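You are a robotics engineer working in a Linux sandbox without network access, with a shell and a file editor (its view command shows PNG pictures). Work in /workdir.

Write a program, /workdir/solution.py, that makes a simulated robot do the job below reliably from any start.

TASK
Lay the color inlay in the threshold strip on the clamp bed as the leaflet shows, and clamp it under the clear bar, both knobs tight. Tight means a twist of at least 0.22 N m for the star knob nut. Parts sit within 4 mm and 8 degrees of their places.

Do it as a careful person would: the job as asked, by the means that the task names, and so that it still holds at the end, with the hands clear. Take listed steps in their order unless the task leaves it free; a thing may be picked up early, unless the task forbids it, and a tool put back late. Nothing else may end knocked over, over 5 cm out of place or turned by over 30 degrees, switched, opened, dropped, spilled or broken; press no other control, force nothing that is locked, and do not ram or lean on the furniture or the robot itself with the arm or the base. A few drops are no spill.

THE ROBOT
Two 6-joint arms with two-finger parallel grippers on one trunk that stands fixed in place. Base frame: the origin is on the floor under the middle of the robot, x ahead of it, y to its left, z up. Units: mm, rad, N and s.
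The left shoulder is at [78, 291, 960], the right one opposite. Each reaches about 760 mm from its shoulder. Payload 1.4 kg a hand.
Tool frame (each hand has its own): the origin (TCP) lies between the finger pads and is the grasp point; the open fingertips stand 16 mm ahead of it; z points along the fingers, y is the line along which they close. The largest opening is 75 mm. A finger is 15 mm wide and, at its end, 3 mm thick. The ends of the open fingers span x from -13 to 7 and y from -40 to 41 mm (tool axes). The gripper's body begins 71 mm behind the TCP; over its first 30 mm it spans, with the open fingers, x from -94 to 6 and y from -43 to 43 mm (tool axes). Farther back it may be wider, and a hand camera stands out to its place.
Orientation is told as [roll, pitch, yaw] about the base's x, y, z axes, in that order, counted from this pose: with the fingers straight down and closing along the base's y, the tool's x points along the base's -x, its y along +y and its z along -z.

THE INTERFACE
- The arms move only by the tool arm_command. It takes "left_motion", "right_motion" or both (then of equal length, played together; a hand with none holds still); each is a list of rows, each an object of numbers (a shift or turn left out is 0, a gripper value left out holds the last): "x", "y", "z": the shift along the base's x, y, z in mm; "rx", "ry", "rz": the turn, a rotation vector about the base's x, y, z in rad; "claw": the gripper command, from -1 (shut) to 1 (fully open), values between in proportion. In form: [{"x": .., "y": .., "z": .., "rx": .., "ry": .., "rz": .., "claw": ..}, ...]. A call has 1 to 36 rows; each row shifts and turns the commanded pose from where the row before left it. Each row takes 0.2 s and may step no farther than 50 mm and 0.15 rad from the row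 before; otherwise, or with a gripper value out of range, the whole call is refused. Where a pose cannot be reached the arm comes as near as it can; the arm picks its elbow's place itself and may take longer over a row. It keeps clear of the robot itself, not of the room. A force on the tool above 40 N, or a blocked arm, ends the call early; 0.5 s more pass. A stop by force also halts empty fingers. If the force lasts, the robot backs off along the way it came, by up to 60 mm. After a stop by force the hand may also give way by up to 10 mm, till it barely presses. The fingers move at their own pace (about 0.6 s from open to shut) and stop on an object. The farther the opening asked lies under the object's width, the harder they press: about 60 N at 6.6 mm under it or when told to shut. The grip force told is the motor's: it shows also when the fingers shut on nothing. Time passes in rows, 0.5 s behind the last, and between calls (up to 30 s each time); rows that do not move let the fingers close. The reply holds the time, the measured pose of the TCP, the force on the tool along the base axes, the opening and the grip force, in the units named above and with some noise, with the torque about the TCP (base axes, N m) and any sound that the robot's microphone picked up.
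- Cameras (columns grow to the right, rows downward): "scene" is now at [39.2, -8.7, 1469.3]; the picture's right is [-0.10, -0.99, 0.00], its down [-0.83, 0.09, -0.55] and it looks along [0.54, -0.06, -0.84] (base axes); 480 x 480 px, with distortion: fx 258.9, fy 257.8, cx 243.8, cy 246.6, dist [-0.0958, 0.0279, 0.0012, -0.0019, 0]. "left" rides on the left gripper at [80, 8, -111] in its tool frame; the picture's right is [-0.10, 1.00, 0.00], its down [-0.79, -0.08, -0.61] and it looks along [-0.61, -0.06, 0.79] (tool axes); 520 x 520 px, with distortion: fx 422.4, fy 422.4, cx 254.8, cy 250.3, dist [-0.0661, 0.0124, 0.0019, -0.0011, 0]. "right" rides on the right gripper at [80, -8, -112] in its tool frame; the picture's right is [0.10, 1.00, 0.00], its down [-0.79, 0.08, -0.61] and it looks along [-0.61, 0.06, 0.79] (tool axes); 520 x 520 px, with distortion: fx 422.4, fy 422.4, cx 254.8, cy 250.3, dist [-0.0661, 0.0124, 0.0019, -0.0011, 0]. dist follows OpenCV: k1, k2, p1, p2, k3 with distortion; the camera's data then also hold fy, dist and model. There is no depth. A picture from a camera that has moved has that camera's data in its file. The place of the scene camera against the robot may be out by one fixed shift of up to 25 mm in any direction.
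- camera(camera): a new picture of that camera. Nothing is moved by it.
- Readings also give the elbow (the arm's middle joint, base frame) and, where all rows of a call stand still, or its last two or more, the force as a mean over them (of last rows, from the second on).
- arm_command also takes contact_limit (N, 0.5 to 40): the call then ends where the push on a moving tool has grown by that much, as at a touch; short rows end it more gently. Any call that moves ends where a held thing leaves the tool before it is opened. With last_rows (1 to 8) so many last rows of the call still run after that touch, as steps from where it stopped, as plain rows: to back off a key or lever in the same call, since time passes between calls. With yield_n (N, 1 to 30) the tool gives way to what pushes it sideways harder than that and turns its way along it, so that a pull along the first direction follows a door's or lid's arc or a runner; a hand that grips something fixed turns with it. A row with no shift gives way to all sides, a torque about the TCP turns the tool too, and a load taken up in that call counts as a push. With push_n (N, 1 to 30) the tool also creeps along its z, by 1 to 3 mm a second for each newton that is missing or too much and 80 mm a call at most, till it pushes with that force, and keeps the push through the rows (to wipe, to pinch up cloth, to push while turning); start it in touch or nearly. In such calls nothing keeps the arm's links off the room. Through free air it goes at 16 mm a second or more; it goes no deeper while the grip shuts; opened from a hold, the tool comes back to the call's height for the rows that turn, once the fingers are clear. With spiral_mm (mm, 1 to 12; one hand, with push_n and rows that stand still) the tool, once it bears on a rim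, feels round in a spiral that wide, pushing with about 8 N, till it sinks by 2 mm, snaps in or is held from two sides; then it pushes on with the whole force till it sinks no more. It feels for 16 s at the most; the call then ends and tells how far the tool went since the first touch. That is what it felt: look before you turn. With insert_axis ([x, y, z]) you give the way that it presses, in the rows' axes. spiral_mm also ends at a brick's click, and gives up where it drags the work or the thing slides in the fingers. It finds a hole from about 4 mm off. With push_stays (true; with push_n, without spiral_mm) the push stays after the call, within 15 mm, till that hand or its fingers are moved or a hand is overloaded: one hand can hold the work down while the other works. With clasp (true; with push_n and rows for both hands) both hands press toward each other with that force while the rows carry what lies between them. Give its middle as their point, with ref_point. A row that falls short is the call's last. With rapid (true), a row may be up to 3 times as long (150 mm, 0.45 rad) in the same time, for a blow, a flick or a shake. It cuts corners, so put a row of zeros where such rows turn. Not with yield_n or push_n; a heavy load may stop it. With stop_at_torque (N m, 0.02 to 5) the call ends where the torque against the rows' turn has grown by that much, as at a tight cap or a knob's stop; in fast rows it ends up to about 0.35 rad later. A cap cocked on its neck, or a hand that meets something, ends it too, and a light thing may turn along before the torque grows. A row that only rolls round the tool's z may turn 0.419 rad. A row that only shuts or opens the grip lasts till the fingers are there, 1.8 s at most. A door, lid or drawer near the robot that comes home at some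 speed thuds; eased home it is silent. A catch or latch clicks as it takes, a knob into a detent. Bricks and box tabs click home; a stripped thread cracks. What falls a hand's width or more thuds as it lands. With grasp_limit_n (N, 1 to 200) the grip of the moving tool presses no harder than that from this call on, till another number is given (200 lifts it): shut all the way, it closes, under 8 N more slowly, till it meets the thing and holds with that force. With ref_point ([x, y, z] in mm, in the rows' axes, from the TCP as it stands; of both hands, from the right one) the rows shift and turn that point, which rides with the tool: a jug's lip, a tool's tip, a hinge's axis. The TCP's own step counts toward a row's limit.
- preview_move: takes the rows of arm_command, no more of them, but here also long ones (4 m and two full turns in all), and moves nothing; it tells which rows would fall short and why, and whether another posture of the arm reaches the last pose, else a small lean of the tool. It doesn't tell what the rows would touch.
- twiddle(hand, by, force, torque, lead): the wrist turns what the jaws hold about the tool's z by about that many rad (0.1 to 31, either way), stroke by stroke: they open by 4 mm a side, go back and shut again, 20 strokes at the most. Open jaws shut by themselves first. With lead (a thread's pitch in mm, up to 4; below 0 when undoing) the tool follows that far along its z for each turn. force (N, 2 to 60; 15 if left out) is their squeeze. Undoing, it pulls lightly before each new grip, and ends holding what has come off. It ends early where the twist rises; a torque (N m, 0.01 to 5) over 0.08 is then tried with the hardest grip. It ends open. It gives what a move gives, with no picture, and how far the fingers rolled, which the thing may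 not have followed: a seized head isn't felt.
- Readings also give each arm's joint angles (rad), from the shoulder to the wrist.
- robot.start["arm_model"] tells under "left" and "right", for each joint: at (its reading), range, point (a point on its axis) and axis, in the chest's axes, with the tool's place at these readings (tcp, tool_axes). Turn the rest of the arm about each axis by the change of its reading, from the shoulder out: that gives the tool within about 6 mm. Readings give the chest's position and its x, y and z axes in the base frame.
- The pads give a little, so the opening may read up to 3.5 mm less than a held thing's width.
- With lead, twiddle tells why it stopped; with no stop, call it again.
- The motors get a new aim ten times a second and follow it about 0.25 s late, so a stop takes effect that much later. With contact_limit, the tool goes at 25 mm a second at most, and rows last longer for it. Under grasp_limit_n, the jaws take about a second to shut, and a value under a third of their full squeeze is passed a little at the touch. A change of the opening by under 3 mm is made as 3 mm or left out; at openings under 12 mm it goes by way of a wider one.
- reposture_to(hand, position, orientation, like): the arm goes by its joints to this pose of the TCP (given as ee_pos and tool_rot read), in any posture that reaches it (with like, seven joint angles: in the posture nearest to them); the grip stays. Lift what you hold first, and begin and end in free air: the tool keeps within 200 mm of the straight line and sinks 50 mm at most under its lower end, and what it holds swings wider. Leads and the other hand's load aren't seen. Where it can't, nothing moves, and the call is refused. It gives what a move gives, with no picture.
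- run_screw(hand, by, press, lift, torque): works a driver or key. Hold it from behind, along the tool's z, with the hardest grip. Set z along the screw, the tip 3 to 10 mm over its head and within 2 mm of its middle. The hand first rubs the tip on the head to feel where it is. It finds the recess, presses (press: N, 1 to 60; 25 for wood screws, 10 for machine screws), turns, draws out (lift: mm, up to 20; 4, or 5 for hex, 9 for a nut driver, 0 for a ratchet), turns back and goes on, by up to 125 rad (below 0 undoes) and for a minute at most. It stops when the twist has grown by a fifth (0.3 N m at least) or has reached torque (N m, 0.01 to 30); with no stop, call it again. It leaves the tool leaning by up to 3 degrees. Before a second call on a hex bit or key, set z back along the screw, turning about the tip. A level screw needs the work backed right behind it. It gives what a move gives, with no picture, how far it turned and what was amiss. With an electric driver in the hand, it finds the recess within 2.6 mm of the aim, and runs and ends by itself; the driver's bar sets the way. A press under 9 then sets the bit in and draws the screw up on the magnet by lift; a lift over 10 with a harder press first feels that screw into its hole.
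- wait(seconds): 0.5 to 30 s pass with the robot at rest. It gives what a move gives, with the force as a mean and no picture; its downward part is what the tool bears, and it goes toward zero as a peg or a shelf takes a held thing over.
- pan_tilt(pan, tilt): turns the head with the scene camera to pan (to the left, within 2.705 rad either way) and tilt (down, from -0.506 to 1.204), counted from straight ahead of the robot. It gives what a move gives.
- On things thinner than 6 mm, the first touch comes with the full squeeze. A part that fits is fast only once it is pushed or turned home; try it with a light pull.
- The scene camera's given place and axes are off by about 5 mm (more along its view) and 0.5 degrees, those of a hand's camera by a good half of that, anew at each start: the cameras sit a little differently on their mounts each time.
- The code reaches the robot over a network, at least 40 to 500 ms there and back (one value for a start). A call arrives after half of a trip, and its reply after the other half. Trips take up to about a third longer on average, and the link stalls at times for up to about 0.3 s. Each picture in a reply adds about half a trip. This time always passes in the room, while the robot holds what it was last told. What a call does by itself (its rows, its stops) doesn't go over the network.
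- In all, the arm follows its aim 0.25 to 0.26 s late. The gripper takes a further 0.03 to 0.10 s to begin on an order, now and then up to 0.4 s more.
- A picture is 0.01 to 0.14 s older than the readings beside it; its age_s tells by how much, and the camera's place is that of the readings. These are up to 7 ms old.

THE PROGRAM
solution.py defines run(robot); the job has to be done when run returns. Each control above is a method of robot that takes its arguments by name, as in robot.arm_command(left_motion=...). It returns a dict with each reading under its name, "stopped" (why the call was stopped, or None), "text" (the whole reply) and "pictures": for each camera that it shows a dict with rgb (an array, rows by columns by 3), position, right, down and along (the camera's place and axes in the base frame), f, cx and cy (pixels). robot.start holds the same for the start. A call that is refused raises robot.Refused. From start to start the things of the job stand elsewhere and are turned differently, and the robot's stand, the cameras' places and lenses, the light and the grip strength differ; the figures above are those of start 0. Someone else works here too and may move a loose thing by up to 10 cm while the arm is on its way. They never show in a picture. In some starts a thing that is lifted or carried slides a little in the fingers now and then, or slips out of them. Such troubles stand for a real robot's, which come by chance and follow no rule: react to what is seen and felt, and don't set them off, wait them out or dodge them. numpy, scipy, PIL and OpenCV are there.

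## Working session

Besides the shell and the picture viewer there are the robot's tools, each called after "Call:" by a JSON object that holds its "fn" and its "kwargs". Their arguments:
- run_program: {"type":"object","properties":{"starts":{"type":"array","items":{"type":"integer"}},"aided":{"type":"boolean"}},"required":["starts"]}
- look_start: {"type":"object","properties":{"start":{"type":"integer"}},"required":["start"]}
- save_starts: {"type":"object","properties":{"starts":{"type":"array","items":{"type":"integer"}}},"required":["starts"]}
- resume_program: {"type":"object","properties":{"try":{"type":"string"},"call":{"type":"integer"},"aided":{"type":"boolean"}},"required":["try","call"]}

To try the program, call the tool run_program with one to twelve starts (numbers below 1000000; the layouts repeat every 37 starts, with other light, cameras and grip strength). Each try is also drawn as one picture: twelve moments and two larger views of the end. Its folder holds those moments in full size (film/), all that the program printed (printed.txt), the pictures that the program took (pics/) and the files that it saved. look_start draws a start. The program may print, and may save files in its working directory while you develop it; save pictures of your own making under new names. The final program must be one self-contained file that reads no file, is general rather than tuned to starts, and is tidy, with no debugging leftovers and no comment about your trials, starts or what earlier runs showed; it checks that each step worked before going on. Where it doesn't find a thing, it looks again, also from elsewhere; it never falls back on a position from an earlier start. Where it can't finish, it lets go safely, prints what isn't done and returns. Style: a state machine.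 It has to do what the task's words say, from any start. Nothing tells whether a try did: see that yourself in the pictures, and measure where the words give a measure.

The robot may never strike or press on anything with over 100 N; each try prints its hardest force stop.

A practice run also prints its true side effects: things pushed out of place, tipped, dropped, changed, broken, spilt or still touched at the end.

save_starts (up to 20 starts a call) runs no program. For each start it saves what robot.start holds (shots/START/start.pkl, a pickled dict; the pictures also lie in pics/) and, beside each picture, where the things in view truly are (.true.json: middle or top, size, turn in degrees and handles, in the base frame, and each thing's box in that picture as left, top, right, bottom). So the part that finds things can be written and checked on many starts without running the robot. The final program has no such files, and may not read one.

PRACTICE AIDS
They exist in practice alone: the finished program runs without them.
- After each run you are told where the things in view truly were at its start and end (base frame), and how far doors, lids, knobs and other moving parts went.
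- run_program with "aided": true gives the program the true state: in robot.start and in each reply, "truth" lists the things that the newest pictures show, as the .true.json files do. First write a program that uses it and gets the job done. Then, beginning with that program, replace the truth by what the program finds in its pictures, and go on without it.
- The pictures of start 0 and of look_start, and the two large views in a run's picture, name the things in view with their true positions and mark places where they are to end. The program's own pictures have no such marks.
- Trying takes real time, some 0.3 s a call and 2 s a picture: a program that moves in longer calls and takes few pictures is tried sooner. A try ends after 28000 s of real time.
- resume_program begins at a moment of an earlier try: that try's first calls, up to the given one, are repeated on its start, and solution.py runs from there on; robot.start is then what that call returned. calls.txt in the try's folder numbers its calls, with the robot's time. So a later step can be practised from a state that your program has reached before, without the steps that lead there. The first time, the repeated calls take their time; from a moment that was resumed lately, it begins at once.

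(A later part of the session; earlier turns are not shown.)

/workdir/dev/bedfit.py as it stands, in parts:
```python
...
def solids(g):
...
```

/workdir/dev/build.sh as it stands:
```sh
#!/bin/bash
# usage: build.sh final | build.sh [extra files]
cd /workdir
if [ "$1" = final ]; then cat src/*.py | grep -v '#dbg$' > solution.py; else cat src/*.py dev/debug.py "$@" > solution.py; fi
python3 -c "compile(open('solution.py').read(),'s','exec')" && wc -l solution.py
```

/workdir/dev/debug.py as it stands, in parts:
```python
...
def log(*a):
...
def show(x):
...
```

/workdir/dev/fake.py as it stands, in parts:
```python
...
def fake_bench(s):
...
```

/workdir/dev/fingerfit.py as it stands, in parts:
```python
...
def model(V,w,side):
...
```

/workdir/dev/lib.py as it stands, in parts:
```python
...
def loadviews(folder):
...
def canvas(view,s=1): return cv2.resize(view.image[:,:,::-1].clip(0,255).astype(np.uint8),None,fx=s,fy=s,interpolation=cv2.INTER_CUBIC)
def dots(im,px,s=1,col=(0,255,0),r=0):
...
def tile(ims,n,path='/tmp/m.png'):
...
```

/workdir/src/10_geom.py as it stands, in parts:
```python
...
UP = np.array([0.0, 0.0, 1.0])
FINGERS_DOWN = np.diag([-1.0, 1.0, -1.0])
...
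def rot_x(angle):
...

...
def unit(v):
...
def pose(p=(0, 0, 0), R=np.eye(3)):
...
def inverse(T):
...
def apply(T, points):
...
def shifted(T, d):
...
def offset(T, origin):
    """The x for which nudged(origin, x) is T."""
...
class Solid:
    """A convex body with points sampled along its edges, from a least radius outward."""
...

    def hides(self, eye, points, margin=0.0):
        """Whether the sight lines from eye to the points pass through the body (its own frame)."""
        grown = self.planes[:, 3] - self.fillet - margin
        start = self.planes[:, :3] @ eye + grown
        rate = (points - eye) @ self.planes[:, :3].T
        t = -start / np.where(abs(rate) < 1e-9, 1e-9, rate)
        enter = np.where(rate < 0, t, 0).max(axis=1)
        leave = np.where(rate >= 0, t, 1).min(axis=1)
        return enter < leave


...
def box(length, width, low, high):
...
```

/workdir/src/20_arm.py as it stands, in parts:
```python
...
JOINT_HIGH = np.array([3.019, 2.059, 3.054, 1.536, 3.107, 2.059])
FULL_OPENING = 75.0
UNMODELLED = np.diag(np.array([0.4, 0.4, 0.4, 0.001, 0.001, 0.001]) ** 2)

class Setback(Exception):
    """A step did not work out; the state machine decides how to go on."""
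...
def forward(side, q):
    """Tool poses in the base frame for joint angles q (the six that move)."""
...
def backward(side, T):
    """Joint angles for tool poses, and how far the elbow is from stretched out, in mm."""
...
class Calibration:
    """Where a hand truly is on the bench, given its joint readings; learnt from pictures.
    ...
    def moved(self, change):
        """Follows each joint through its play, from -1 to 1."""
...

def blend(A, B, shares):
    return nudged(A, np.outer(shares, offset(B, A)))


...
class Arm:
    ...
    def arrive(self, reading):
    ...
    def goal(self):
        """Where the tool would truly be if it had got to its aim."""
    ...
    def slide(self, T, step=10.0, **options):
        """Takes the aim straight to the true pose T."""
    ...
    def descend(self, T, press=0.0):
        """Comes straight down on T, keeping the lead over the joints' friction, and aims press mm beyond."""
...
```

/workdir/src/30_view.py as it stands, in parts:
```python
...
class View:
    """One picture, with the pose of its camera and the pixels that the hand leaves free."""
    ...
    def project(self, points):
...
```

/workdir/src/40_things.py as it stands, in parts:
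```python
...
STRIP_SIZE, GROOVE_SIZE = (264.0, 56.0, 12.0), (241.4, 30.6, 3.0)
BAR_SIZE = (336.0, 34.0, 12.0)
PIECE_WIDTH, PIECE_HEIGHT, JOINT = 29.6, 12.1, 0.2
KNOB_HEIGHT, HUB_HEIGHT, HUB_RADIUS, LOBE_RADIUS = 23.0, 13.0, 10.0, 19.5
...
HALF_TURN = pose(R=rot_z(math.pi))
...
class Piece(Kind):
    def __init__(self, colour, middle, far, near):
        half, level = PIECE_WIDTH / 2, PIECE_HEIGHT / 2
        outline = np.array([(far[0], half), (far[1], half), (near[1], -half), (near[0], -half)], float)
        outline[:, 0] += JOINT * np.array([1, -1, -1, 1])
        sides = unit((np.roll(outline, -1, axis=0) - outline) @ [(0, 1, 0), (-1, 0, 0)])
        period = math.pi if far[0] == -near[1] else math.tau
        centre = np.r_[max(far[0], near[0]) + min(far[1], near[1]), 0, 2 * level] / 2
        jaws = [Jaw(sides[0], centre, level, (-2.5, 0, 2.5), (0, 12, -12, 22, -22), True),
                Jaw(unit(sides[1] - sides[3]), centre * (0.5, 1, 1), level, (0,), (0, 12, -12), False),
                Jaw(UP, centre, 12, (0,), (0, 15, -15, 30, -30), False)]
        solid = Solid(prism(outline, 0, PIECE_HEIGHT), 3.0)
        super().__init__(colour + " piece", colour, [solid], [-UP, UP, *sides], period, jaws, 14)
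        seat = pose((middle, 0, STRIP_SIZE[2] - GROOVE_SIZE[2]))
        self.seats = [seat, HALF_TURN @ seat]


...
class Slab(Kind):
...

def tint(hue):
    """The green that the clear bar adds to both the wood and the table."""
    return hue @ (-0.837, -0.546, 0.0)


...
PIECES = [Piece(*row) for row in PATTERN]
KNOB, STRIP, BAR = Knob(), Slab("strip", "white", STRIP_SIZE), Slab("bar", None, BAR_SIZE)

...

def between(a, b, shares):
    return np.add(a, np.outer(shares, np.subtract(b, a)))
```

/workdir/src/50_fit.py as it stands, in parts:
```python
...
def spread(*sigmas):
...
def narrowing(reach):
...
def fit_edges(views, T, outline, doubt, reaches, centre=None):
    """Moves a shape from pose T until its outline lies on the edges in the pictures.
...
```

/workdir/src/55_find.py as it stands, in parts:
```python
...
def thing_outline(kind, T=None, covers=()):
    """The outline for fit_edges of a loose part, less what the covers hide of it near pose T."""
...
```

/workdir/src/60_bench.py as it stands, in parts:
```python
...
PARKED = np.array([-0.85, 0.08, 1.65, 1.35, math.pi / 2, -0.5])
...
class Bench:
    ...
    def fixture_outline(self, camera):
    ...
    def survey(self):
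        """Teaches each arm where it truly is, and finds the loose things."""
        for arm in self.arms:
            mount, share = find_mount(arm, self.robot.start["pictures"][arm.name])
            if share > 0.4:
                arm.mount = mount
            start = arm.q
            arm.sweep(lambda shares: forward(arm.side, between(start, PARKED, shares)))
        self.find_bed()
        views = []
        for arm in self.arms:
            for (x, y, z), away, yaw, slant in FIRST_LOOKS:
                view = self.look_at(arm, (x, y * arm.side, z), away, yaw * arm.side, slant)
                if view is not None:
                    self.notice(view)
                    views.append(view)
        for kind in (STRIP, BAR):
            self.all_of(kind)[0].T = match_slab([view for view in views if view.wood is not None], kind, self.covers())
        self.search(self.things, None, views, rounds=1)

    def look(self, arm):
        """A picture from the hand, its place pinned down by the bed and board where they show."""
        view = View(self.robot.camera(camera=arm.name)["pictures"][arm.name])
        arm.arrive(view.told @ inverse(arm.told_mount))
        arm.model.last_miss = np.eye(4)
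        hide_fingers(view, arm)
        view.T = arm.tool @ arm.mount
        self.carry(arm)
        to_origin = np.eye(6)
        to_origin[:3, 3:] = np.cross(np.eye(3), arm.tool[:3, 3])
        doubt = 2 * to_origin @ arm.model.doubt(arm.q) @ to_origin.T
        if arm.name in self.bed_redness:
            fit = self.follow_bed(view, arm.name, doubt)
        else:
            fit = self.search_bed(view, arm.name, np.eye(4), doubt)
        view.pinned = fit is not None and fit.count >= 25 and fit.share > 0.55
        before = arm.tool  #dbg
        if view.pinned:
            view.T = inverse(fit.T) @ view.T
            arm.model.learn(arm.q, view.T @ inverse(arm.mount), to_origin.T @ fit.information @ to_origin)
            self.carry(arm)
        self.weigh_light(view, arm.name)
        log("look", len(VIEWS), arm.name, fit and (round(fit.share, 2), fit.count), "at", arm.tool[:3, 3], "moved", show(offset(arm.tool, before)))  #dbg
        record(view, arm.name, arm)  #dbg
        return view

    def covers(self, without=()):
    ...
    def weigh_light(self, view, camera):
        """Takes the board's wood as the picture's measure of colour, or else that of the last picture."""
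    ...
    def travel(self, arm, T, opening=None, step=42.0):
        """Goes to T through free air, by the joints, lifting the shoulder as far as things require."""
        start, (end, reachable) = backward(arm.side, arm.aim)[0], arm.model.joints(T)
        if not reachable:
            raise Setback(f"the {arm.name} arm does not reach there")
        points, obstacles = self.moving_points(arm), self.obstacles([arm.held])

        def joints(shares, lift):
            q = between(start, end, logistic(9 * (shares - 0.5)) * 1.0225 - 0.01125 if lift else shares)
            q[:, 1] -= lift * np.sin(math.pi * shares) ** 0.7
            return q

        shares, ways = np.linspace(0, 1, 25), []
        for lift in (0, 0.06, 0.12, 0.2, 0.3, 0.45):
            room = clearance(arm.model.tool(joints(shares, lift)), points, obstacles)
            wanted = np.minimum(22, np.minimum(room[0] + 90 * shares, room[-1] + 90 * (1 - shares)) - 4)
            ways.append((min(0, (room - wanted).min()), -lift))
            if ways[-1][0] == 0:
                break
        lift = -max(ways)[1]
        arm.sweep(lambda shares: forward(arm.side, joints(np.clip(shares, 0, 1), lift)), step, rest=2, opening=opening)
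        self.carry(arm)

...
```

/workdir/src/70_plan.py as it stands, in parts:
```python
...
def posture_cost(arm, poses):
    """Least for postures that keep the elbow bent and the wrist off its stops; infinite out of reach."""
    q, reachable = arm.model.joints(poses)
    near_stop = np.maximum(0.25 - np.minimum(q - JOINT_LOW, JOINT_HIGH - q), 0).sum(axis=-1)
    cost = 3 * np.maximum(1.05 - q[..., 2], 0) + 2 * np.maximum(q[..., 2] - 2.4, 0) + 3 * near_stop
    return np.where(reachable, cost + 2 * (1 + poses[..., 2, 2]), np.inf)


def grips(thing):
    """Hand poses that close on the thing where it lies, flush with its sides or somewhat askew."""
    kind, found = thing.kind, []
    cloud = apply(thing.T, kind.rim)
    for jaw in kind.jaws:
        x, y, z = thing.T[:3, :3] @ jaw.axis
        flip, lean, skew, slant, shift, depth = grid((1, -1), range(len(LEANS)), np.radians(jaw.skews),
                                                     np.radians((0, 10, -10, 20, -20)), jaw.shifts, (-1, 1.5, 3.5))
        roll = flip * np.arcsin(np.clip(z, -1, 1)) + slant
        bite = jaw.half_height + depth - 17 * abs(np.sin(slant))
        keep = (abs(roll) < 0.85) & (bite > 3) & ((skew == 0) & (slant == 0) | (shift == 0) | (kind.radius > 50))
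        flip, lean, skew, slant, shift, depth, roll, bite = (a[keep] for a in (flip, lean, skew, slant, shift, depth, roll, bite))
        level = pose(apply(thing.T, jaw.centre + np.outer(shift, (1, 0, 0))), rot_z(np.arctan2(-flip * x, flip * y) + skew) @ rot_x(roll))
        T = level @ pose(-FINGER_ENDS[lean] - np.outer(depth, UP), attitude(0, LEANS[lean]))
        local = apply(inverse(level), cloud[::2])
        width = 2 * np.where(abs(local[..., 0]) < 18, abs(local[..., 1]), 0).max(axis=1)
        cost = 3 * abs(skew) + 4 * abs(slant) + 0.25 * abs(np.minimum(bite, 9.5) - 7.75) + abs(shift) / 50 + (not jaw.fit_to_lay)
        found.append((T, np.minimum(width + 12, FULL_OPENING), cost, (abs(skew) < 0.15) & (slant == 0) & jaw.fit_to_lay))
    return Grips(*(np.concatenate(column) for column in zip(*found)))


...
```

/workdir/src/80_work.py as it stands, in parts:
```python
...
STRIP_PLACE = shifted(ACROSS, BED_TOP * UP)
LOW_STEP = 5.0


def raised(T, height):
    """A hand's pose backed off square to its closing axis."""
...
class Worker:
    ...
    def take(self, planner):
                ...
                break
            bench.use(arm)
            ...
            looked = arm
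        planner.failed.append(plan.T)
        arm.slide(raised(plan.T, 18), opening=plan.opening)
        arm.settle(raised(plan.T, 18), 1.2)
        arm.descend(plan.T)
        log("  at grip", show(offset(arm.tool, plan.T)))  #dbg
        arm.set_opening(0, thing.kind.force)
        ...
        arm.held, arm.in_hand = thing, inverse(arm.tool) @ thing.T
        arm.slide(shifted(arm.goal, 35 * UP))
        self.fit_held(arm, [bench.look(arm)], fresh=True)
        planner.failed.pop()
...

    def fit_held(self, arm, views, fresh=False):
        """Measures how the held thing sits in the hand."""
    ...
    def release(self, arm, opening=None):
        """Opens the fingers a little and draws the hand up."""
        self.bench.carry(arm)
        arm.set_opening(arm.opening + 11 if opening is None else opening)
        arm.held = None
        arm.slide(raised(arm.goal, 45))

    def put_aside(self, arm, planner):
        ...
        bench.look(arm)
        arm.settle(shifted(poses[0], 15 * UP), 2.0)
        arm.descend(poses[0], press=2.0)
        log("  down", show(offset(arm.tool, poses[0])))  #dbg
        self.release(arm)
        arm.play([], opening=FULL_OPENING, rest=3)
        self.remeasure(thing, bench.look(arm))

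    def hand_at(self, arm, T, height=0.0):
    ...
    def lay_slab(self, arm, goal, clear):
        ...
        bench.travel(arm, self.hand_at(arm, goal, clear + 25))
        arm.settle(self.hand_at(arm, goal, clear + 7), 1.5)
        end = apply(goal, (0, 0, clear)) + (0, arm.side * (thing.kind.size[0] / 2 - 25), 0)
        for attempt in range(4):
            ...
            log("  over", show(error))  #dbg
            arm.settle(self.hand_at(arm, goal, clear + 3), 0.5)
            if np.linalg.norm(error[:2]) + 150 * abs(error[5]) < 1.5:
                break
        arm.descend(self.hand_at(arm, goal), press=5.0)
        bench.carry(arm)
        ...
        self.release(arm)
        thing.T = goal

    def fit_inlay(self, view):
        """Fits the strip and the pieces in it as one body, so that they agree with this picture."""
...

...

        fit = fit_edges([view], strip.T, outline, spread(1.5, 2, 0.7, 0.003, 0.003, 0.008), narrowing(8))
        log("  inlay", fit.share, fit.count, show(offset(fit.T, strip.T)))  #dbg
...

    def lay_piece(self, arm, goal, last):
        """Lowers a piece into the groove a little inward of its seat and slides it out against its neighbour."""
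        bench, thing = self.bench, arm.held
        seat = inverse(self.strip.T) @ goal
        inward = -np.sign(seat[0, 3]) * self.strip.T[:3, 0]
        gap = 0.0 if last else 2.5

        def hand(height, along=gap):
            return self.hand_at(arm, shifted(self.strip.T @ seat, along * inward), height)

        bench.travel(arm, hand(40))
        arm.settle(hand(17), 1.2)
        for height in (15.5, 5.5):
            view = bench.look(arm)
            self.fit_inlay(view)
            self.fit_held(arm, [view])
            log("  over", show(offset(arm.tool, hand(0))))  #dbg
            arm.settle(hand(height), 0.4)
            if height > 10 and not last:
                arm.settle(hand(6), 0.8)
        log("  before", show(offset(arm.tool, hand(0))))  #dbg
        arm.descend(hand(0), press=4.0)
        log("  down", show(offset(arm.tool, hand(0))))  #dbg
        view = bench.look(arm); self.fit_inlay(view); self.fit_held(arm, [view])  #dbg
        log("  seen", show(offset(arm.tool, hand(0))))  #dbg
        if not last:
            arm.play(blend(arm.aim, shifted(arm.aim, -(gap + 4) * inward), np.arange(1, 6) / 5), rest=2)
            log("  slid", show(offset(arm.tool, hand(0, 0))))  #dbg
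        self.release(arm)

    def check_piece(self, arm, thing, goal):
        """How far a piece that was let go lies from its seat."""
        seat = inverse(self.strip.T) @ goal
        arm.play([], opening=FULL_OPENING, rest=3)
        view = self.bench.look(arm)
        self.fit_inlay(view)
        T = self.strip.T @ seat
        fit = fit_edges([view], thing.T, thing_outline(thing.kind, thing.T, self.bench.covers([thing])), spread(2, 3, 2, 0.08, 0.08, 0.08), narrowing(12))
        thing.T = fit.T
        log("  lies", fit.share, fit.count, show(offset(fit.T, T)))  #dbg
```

```bash
cd /workdir
python3 - <<'E'
p='src/20_arm.py'; s=open(p).read()
s=s.replace("FULL_OPENING = 75.0\n","FRICTION = np.array([2.4, 5.6, 2.0, 2.8, 3.8, 3.7]) / 1000\nFULL_OPENING = 75.0\n")
a=s.index("def blend(A, B, shares):")
s=s[:a]+'''def between(a, b, shares):
    return np.add(a, np.outer(shares, np.subtract(b, a)))


def eased(count):
    """Shares of a way for count rows, with a gentle start and end."""
    speed = np.minimum(1, np.minimum(np.arange(1, count + 1), np.arange(count, 0, -1)) / 3)
    return np.cumsum(speed) / speed.sum()


class Arm:
    """Moves one arm through true poses on the bench.

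    Each joint stays behind its aim by a sag that changes slowly with posture and load, and by a
    drag against the way that it last went. Both are kept track of, and made up for in fine moves.
    """

    def __init__(self, robot, name):
        self.robot, self.name = robot, name
        self.side = 1 if name == "right" else -1
        self.model = Calibration(self.side, np.eye(4))
        self.q = np.delete(robot.start[name + "_joint angles"], 2)
        self.read(robot.start)
        self.aim, self.sag, self.drag = self.q, np.zeros(6), np.zeros(6)
        self.told_mount = inverse(forward(self.side, self.q)) @ View(robot.start["pictures"][name]).told
        self.mount = self.told_mount
        self.held = self.in_hand = None

    def read(self, reply):
        R = Rotation.from_euler("xyz", reply[self.name + "_tool_rot"]).as_matrix()
        q = backward(self.side, pose(reply[self.name + "_ee_pos"], R @ FINGERS_DOWN))[0]
        self.model.moved(q - self.q)
        self.q = q
        self.opening = float(reply[self.name + "_grip_width"])
        self.moment = np.array(reply[self.name + "_moment"], float)

    @property
    def tool(self):
        return self.model.tool(self.q)

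    def reaches(self, T):
        return self.model.joints(T)[1]

    def rows(self, aims, rest):
        """The rows of a call that goes through the aims, which are joint angles, and then stands still."""
        aims = np.array([self.aim, *aims, *[aims[-1] if len(aims) else self.aim] * rest])
        for change in np.diff(aims, axis=0):
            self.drag = np.clip(self.drag + change, -FRICTION, FRICTION)
        self.aim, poses = aims[-1], forward(self.side, aims)
        return [dict(zip(("x", "y", "z", "rx", "ry", "rz"), map(float, step))) for step in offset(poses[1:], poses[:-1])]

    def play(self, aims, rest=1, opening=None, **options):
        rows = self.rows(aims, rest)
        if opening is not None:
            rows[0]["claw"] = float(np.clip(2 * opening / FULL_OPENING - 1, -1, 1))
        for first in range(0, len(rows), 36):
            reply = self.robot.arm_command(**{self.name + "_motion": rows[first:first + 36]}, **options)
            self.read(reply)
            if reply["stopped"]:
                self.aim = self.q
                raise Setback(f"the {self.name} arm was stopped: {reply['stopped']}")

    def sampled(self, way, step):
        """As few points on way(shares), a curve of joint angles, as the step in mm allows."""
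        for count in itertools.count(2):
            aims = way(np.r_[0, eased(count)])
            x = offset(forward(self.side, aims[1:]), forward(self.side, aims[:-1]))
            if np.linalg.norm(x[:, :3], axis=1).max() < step and np.linalg.norm(x[:, 3:], axis=1).max() < min(0.12, step / 80):
                return aims[1:]

    def feel_sag(self, weight):
        self.sag = self.sag + weight * (self.aim - self.q - self.drag - self.sag)

    def sweep(self, way, step=42.0, opening=None):
        self.play(self.sampled(way, step), 2, opening)
        self.feel_sag(1.0)

    def way_to(self, T, step):
        """Aims that first take up the joints' friction and then lead to the true pose T."""
        end, reachable = self.model.joints(T)
        if not reachable:
            raise Setback(f"the {self.name} arm does not reach there")
        drag = FRICTION * np.clip((end - self.q) / 0.002, -1, 1)
        start = self.aim - self.drag + drag
        return [start, *self.sampled(lambda shares: between(start, end + self.sag + drag, shares), step)]

    def move(self, T, step=6.0, opening=None):
        """A short, fine move through free air."""
        self.play(self.way_to(T, step), 1, opening)
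        self.feel_sag(0.5)
        log("     move", show(offset(self.tool, T)), "sag", self.sag * 1000)  #dbg

    def settle(self, T, within=0.7, axes=(1, 1, 0.5), tries=4):
        for _ in range(tries):
            self.move(T)
            error = offset(self.tool, T)
            if np.linalg.norm(error[:3] * axes) < within and np.linalg.norm(error[3:]) < 0.012:
                return

    def press(self, T, step=2.0):
        """Heads for T, which may lie a little beyond what the hand meets; returns by how much it falls short."""
        self.play(self.way_to(T, step), 2)
        log("     press", show(offset(self.tool, T)))  #dbg
        return offset(self.tool, T)

    def relax(self):
        """Takes the strain out of the joints, so that the hand stays put when it lets go."""
        self.play(between(self.aim, self.q + self.sag, (0.5, 1)))
        self.drag = np.zeros(6)

    def set_opening(self, opening, force=200):
        self.play([], opening=opening, grasp_limit_n=force)
        self.play([], rest=2)
'''
open(p,'w').write(s)

p='src/40_things.py'; s=open(p).read()
s=s[:s.index("\n\ndef between(a, b, shares):")]
s=s.replace('''        seat = pose((middle, 0, STRIP_SIZE[2] - GROOVE_SIZE[2]))
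        self.seats = [seat, HALF_TURN @ seat]
''','''        outward = (GROOVE_SIZE[0] - 240) / 2 + 2 * JOINT * (middle + 120) / 24
        seat = pose((middle - outward, 0, GROOVE_FLOOR))
        self.seats = [seat, HALF_TURN @ seat]
        self.long_side = 1 if far[1] - far[0] >= near[1] - near[0] else -1
        self.slant = (far[0] - near[0]) / (2 * half)
''')
s=s.replace("BAR_SIZE = (336.0, 34.0, 12.0)\n","GROOVE_FLOOR = STRIP_SIZE[2] - GROOVE_SIZE[2]\nBAR_SIZE = (336.0, 34.0, 12.0)\n")
s=s.replace('''def tint(hue):''','''class Strip(Slab):
    def __init__(self):
        super().__init__("strip", "white", STRIP_SIZE)
        (length, width, height), (long, wide, _) = STRIP_SIZE, GROOVE_SIZE
        rims = [np.add(box(length, (width - wide) / 2, 0, height), (0, k * (width + wide) / 4, 0)) for k in (1, -1)]
        rims += [np.add(box((length - long) / 2, width, 0, height), (k * (length + long) / 4, 0, 0)) for k in (1, -1)]
        self.edged = [self.solids[0], Solid(box(long, wide, GROOVE_FLOOR, height), 3.1).hollowed()]
        self.solids = [Solid(corners, 1e3) for corners in (box(length, width, 0, GROOVE_FLOOR), *rims)]


def tint(hue):''')
s=s.replace('Slab("strip", "white", STRIP_SIZE), Slab("bar"','Strip(), Slab("bar"')
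open(p,'w').write(s)

p='src/10_geom.py'; s=open(p).read()
s=s.replace('''    def hides(self''','''    def hollowed(self):
        """Turns the edges into those of a recess of this shape, open at the top."""
        level = abs(self.tangents[:, 2]) < 0.5
        self.points, self.tangents, self.lengths = self.points[level], self.tangents[level], self.lengths[level]
        self.face_a = -(self.face_a + self.face_b)[level] * (1, 1, 0)
        self.face_b = 0 * self.face_a + UP
        return self

    def hides(self''')
open(p,'w').write(s)

p='src/60_bench.py'; s=open(p).read()
s=s.replace("arm.sweep(lambda shares: forward(arm.side, between(start, PARKED, shares)))","arm.sweep(lambda shares: between(start, PARKED, shares))")
s=s.replace("""        arm.arrive(view.told @ inverse(arm.told_mount))
""","")
s=s.replace("start, (end, reachable) = backward(arm.side, arm.aim)[0], arm.model.joints(T)","start, (end, reachable) = arm.aim, arm.model.joints(T)")
s=s.replace("arm.sweep(lambda shares: forward(arm.side, joints(np.clip(shares, 0, 1), lift)), step, rest=2, opening=opening)","arm.sweep(lambda shares: joints(np.clip(shares, 0, 1), lift), step, opening)")
s=s.replace("q = between(start, end, logistic","q = between(start, end + arm.sag * bool(arm.held), logistic")
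open(p,'w').write(s)

p='src/70_plan.py'; s=open(p).read()
s=s.replace("""    return np.where(reachable, cost + 2 * (1 + poses[..., 2, 2]), np.inf)""","""    grazing = np.maximum(0.7 + poses[..., 2, :3] @ unit(15 * UP - arm.mount[:3, 3]), 0)
    return np.where(reachable, cost + 4 * grazing + 2 * (1 + poses[..., 2, 2]), np.inf)""")
s=s.replace("jaw.shifts, (-1, 1.5, 3.5))","jaw.shifts, (-1.2, 0.7, 3))")
s=s.replace("0.25 * abs(np.minimum(bite, 9.5) - 7.75)","0.3 * abs(np.minimum(bite, 9.5) - 6.75)")
s=s.replace('"""Least for postures that keep the elbow bent and the wrist off its stops; infinite out of reach."""','"""Least for postures with the elbow bent, the wrist off its stops and a good view; infinite out of reach."""')
open(p,'w').write(s)
E
cat > /tmp/a.py <<'E'
exec(open('/workdir/dev/fake.py').read())
V=loadviews('runs/013_start1'); b=fake_bench(1); ims=[]
for t in b.things: t.T=None
st=b.things[0]; st.T=STRIP_PLACE
for i in (36,40,43,47,48,55):
    v=V[i]; v.T=shifted(v.T,(0.7,0,2)); b.weigh_light(v,v.name); b.bed_redness[v.name]=0.35
    if v.wood is None: v.wood=np.array([.13,-.3,5.3])
    f=fit_edges([v],np.eye(4),b.fixture_outline(v.name),spread(3,3,3,.01,.01,.01),(6,3,2,2)); v.T=inverse(f.T)@v.T
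    g=fit_edges([v],st.T,thing_outline(STRIP,st.T,b.covers([st])),spread(1,1,.5,.003,.003,.006),(5,3,2,2))
    print(i,f.share,f.count,g.share,g.count,show(offset(g.T,st.T)))
    im=canvas(v,2)
    for p,_,_,_ in thing_outline(STRIP,g.T,b.covers([st]))(v,apply(inverse(g.T),v.T[:3,3]),2): dots(im,v.project(apply(g.T,p)),2,(255,0,0),1)
    ims.append(im[:600,260:780][::-1,::-1])
tile(ims,3)
E
python3 /tmp/a.py
```

```text
36 0.8708240534521158 391 0.9260089686098655 413 [-0.7 -0.   0.9 -0.1 -0.1 -0. ]
40 0.8770053475935828 164 0.6829268292682927 56 [-0.5 -0.2  0.4 -0.1 -0.  -0.1]
43 0.9459459459459459 175 0.7906976744186046 68 [-0.5 -0.4  0.4 -0.1 -0.  -0.1]
47 0.9351851851851852 202 0.8793103448275862 102 [-0.7  0.2  0.4  0.   0.  -0.2]
48 0.937799043062201 196 0.84 84 [-0.9  0.2  0.3  0.   0.  -0.2]
55 0.8947368421052632 204 0.7712418300653595 118 [-0.7 -0.   0.5 -0.1 -0.   0. ]
```

View /tmp/m.png

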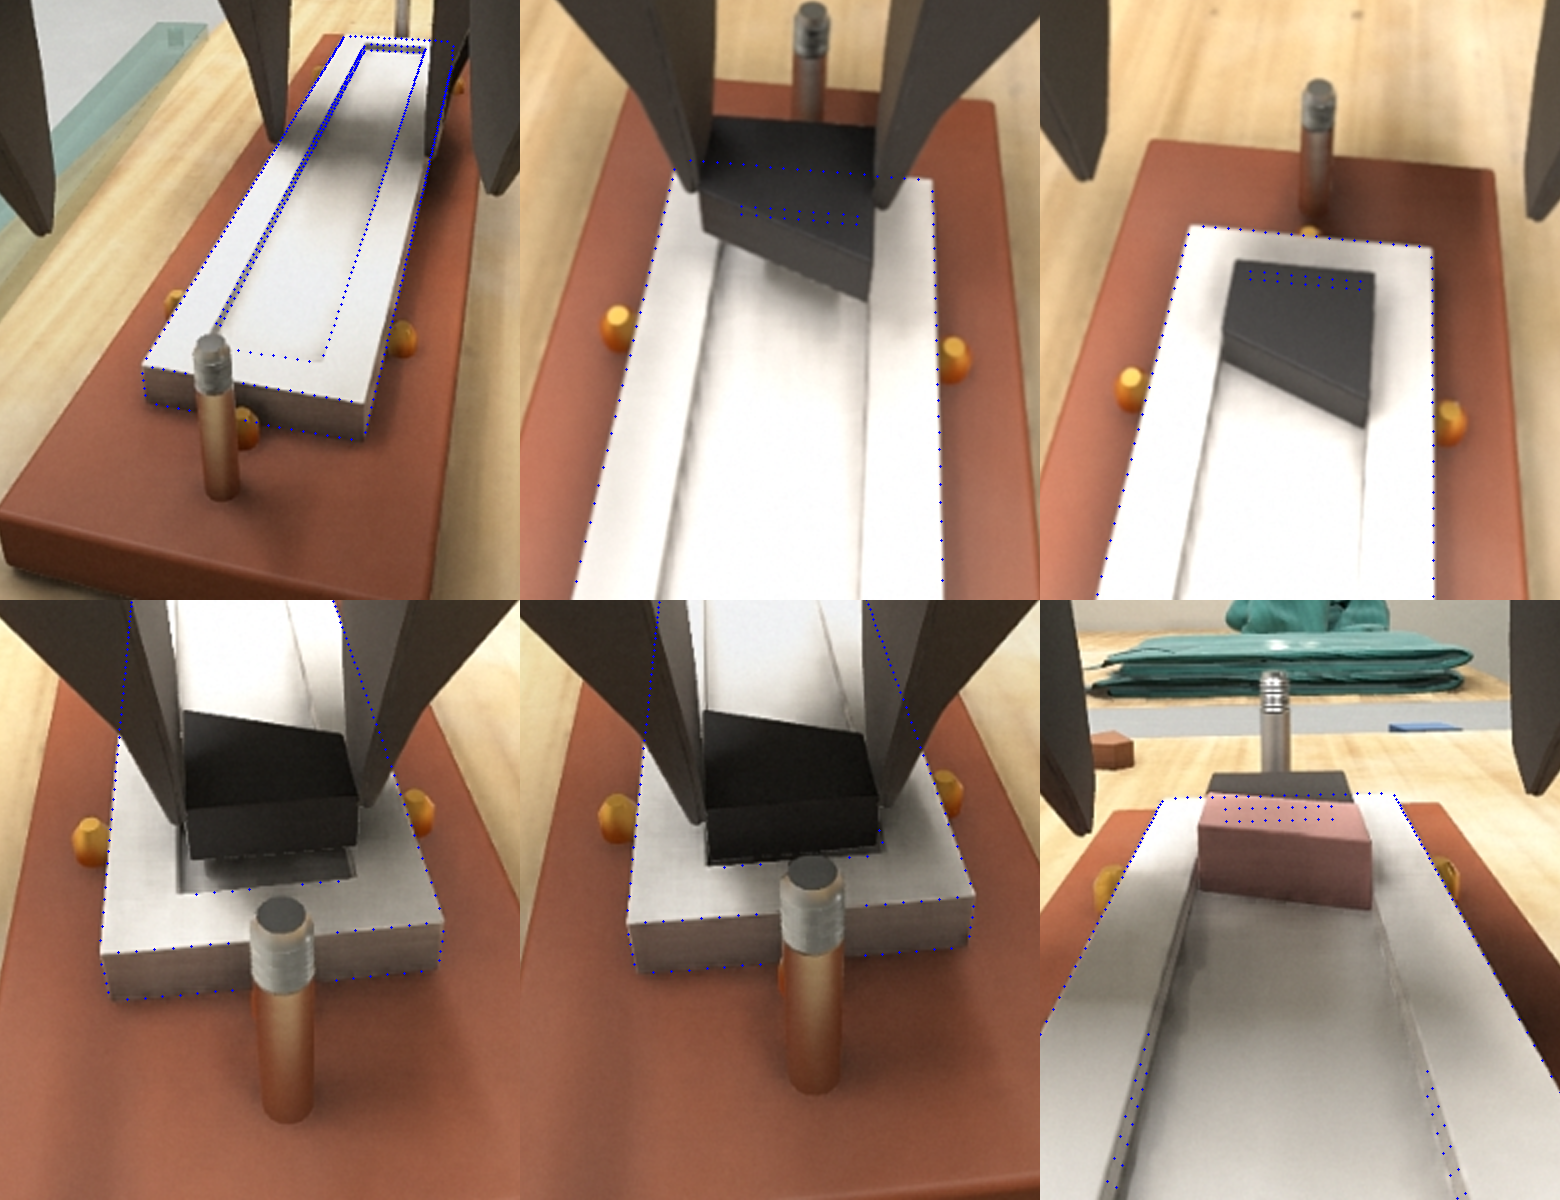

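```bash
cd /workdir; python3 - <<'E'
p='src/80_work.py'; s=open(p).read()
s=s.replace('''        arm.slide(raised(plan.T, 18), opening=plan.opening)
        arm.settle(raised(plan.T, 18), 1.2)
        arm.descend(plan.T)
''','''        arm.move(raised(plan.T, 17), 10, plan.opening)
        arm.settle(raised(plan.T, 11), 1.5)
        if np.linalg.norm(arm.press(plan.T, 4)[:3]) > 1.5:
            arm.press(plan.T)
        arm.relax()
''')
s=s.replace("        arm.slide(shifted(arm.goal, 35 * UP))\n","        arm.move(shifted(arm.tool, 30 * UP))\n        arm.feel_sag(1.0)\n")
s=s.replace('''        arm.set_opening(arm.opening + 11 if opening is None else opening)
        arm.held = None
        arm.slide(raised(arm.goal, 45))
''','''        arm.relax()
        arm.set_opening(arm.opening + 11 if opening is None else opening)
        arm.held = None
        arm.move(raised(arm.tool, 40), 8)
        arm.play([], 3, FULL_OPENING)
''')
s=s.replace('''        arm.settle(shifted(poses[0], 15 * UP), 2.0)
        arm.descend(poses[0], press=2.0)
        log("  down", show(offset(arm.tool, poses[0])))  #dbg
        self.release(arm)
        arm.play([], opening=FULL_OPENING, rest=3)
''','''        arm.move(shifted(poses[0], 10 * UP))
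        arm.press(shifted(poses[0], -2 * UP), 3)
        self.release(arm)
''')
s=s.replace('''        arm.settle(self.hand_at(arm, goal, clear + 7), 1.5)
''','''        arm.move(self.hand_at(arm, goal, clear + 6))
''')
s=s.replace('''            arm.settle(self.hand_at(arm, goal, clear + 3), 0.5)
''','''            arm.settle(self.hand_at(arm, goal, clear + 3), 0.6)
''')
s=s.replace("arm.descend(self.hand_at(arm, goal), press=5.0)","arm.press(self.hand_at(arm, goal, -4), 3)")
s=s.replace("fit_edges([view], strip.T, outline, spread(1.5, 2, 0.7, 0.003, 0.003, 0.008), narrowing(8))","fit_edges([view], strip.T, outline, spread(1.0, 1.2, 0.6, 0.003, 0.003, 0.006), narrowing(8), STRIP_PLACE)")
s=s.replace("        thing.T = goal\n","        thing.T = STRIP_PLACE if thing is self.strip else goal\n")
s=s[:s.index("    def lay_piece(")]+'''    def lay_piece(self, arm, goal, last):
        """Sets a piece into the groove by feel.

        It comes down tipped, a little aside and inward of its seat, so that its low edge is sure to
        enter. That edge is drawn against its wall, the piece is levelled and slid out to its neighbour.
        """
        bench, kind = self.bench, arm.held.kind
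        seat = inverse(self.strip.T) @ goal
        gap, tip = (2.7 if last else 4.5), math.radians(4.5)

        def hand(height, inward, aside=0.0, tip=0.0):
            across = -kind.long_side * aside
            T = shifted(seat, (-np.sign(seat[0, 3]) * inward, 0, 0))
            T = T @ pose((kind.slant * across, across, height), rot_x(-kind.long_side * tip))
            return self.hand_at(arm, self.strip.T @ T)

        bench.travel(arm, hand(40, gap, 2.5, tip))
        for attempt in range(3):
            arm.move(hand(18, gap, 2.5, tip))
            view = bench.look(arm)
            self.fit_inlay(view)
            self.fit_held(arm, [view])
            arm.settle(hand(16, gap, 2.5, tip), 0.8 if last else 1.5)
            if not last:
                arm.settle(hand(7, gap, 2.5, tip), 1.2)
            arm.press(hand(-1.5, gap, 2.5, tip), 3)
            log("  down", show(offset(arm.tool, hand(0, gap))))  #dbg
            if offset(arm.tool, hand(0, gap))[2] > 7:
                continue
            arm.press(hand(-2, gap, -2.5, tip))
            log("  wall", show(offset(arm.tool, hand(0, gap))))  #dbg
            arm.press(hand(-3, gap, -1.0))
            log("  level", show(offset(arm.tool, hand(0, gap))))  #dbg
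            if not last:
                arm.press(hand(-2, -3))
                log("  slid", show(offset(arm.tool, hand(0, 0))))  #dbg
            return self.release(arm)
        raise Setback(f"the {kind.name} does not go into the groove")

    def check_piece(self, arm, thing, goal):
        """How far a piece that was let go lies from its seat."""
        seat = inverse(self.strip.T) @ goal
        view = self.bench.look(arm)
        self.fit_inlay(view)
        T = self.strip.T @ seat @ (HALF_TURN if thing.T[:3, 0] @ goal[:3, 0] < 0 else np.eye(4))
        fit = fit_edges([view], T, thing_outline(thing.kind, T, self.bench.covers([thing])), spread(2, 3, 1, 0.08, 0.08, 0.08), narrowing(12))
        thing.T = fit.T
        log("  lies", fit.share, fit.count, show(offset(fit.T, T)))  #dbg
'''
s=s.replace("LOW_STEP = 5.0\n","")
open(p,'w').write(s)
E
grep -n "slide\|descend\|\.goal\b\|blend\|arrive\|reading" src/*.py | grep -v '"""' ; dev/build.sh
```

```text
src/70_plan.py:76:        self.bench, self.thing, self.kind, self.goal = bench, thing, thing.kind, goal
src/90_job.py:84:            self.worker.check_piece(self.arm, self.thing, self.planner.goal)
1954 solution.py
```

Call:
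{"fn": "run_program", "kwargs": {"starts": [1,3]}}

```text
start 1: the program ran to its end; ended at 667 s after 362 calls; force stops 0; side effects: none; picture: runs/016_start1/film.png
truly, at the start (base frame, mm): grooved threshold strip middle [402.0, -20.0, 758.0], turned -90.0 degrees; blue inlay piece middle [387.0, 210.0, 758.0], turned -80.0 degrees; blue inlay piece middle [432.0, -434.0, 746.0], turned -71.0 degrees; brown inlay piece middle [360.0, -247.0, 758.0], turned -89.0 degrees; brown inlay piece middle [599.0, -347.0, 758.0], turned 49.0 degrees; green inlay piece middle [342.0, -468.0, 746.0], turned 159.0 degrees; green inlay piece middle [375.0, 334.0, 758.0], turned 130.0 degrees; pink inlay piece middle [536.0, 308.0, 758.0], turned 97.0 degrees; pink inlay piece middle [533.0, 389.0, 754.0], turned 162.0 degrees; black inlay piece middle [468.0, 282.0, 758.0], turned -149.0 degrees; black inlay piece middle [524.0, -378.0, 758.0], turned 14.0 degrees; clear pressure bar middle [647.0, -54.0, 758.0], turned 96.0 degrees; star knob nut middle [575.0, 247.0, 763.0], turned -70.0 degrees; star knob nut middle [361.0, -410.0, 763.0], turned -15.0 degrees; inlay clamp bed middle [517.0, -20.0, 782.0], turned -90.0 degrees; inlay parts board middle [497.0, -20.0, 746.0], turned -90.0 degrees
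truly, at the end (base frame, mm): grooved threshold strip middle [517.0, -19.0, 778.0], turned 90.0 degrees; blue inlay piece middle [387.0, 210.0, 758.0], turned -80.0 degrees; blue inlay piece middle [432.0, -434.0, 746.0], turned -71.0 degrees; brown inlay piece middle [360.0, -247.0, 758.0], turned -89.0 degrees; brown inlay piece middle [599.0, -347.0, 758.0], turned 49.0 degrees; green inlay piece middle [342.0, -468.0, 746.0], turned 159.0 degrees; green inlay piece middle [375.0, 334.0, 758.0], turned 130.0 degrees; pink inlay piece middle [395.0, -66.0, 758.0], turned 30.0 degrees; pink inlay piece middle [533.0, 389.0, 754.0], turned 162.0 degrees; black inlay piece middle [518.0, 85.0, 787.0], turned 90.0 degrees; black inlay piece middle [520.0, -119.0, 789.0], turned -92.0 degrees; clear pressure bar middle [647.0, -54.0, 758.0], turned 96.0 degrees; star knob nut middle [575.0, 247.0, 763.0], turned -70.0 degrees; star knob nut middle [361.0, -410.0, 763.0], turned -15.0 degrees
Not done: pink piece, pink piece, green piece, green piece, brown piece, brown piece, blue piece, blue piece (no grip will do for laying the pink piece).

start 3: the program ran to its end; ended at 1788 s after 844 calls; force stops 0; side effects: none; picture: runs/016_start3/film.png
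truly, at the start (base frame, mm): grooved threshold strip middle [412.0, 17.0, 758.0], turned -84.0 degrees; blue inlay piece middle [410.0, 364.0, 758.0], turned 11.0 degrees; blue inlay piece middle [355.0, -270.0, 758.0], turned 155.0 degrees; brown inlay piece middle [663.0, -234.0, 754.0], turned 70.0 degrees; brown inlay piece middle [521.0, -328.0, 758.0], turned 164.0 degrees; green inlay piece middle [603.0, -234.0, 758.0], turned -179.0 degrees; green inlay piece middle [518.0, 287.0, 758.0], turned -10.0 degrees; pink inlay piece middle [360.0, 221.0, 758.0], turned -121.0 degrees; pink inlay piece middle [593.0, 329.0, 758.0], turned -125.0 degrees; black inlay piece middle [483.0, 369.0, 758.0], turned -24.0 degrees; black inlay piece middle [453.0, -382.0, 758.0], turned 48.0 degrees; clear pressure bar middle [617.0, -20.0, 758.0], turned -90.0 degrees; star knob nut middle [447.0, 211.0, 763.0], turned 169.0 degrees; star knob nut middle [587.0, -305.0, 763.0], turned -172.0 degrees
truly, at the end (base frame, mm): grooved threshold strip middle [518.0, -20.0, 778.0], turned -90.0 degrees; blue inlay piece middle [410.0, 364.0, 758.0], turned 11.0 degrees; blue inlay piece middle [356.0, -270.0, 758.0], turned 155.0 degrees; brown inlay piece middle [720.0, -241.0, 746.0], turned 124.0 degrees; brown inlay piece middle [522.0, -328.0, 758.0], turned 164.0 degrees; green inlay piece middle [519.0, -76.0, 787.0], turned -90.0 degrees; green inlay piece middle [525.0, 40.0, 795.0], turned 159.0 degrees; pink inlay piece middle [518.0, 62.0, 787.0], turned 91.0 degrees; pink inlay piece middle [518.0, -103.0, 787.0], turned 90.0 degrees; black inlay piece middle [518.0, 15.0, 787.0], turned 90.0 degrees; black inlay piece middle [521.0, -126.0, 789.0],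 turned -90.0 degrees; clear pressure bar middle [618.0, -20.0, 758.0], turned -90.0 degrees; star knob nut middle [448.0, 211.0, 763.0], turned 169.0 degrees; star knob nut middle [588.0, -305.0, 763.0], turned -172.0 degrees
Not done: brown piece, brown piece, blue piece, blue piece (no grip on the brown piece is in reach).
```

```bash
cd /workdir && wc -l src/*.py dev/*.py && ls runs | tail -8
```

```text
    13 src/00_head.py
   168 src/10_geom.py
   257 src/20_arm.py
   115 src/30_view.py
   160 src/40_things.py
   122 src/50_fit.py
   252 src/55_find.py
   341 src/60_bench.py
   169 src/70_plan.py
   217 src/80_work.py
   105 src/90_job.py
    33 dev/armfit.py
    38 dev/barreach.py
    23 dev/base.py
    63 dev/bedfit.py
    20 dev/bedgeo.py
    62 dev/bundle.py
    19 dev/cam.py
    25 dev/clreach.py
    17 dev/col2.py
    28 dev/col3.py
    35 dev/debug.py
    34 dev/det1.py
    13 dev/det2.py
    35 dev/dims.py
    21 dev/fake.py
    53 dev/fingerfit.py
    20 dev/fric.py
    14 dev/fric2.py
    28 dev/kin.py
    57 dev/kin2.py
    33 dev/lib.py
    21 dev/plan1.py
    13 dev/replay.py
    11 dev/sheet.py
    45 dev/t_first.py
    20 dev/t_fric.py
    21 dev/t_lash.py
    22 dev/t_noise.py
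    20 dev/t_rad.py
    10 dev/t_side.py
    15 dev/t_survey.py
  2788 total
012_start17
013_start1
013_start3
014_start1
014_start4
015_start8
016_start1
016_start3
```

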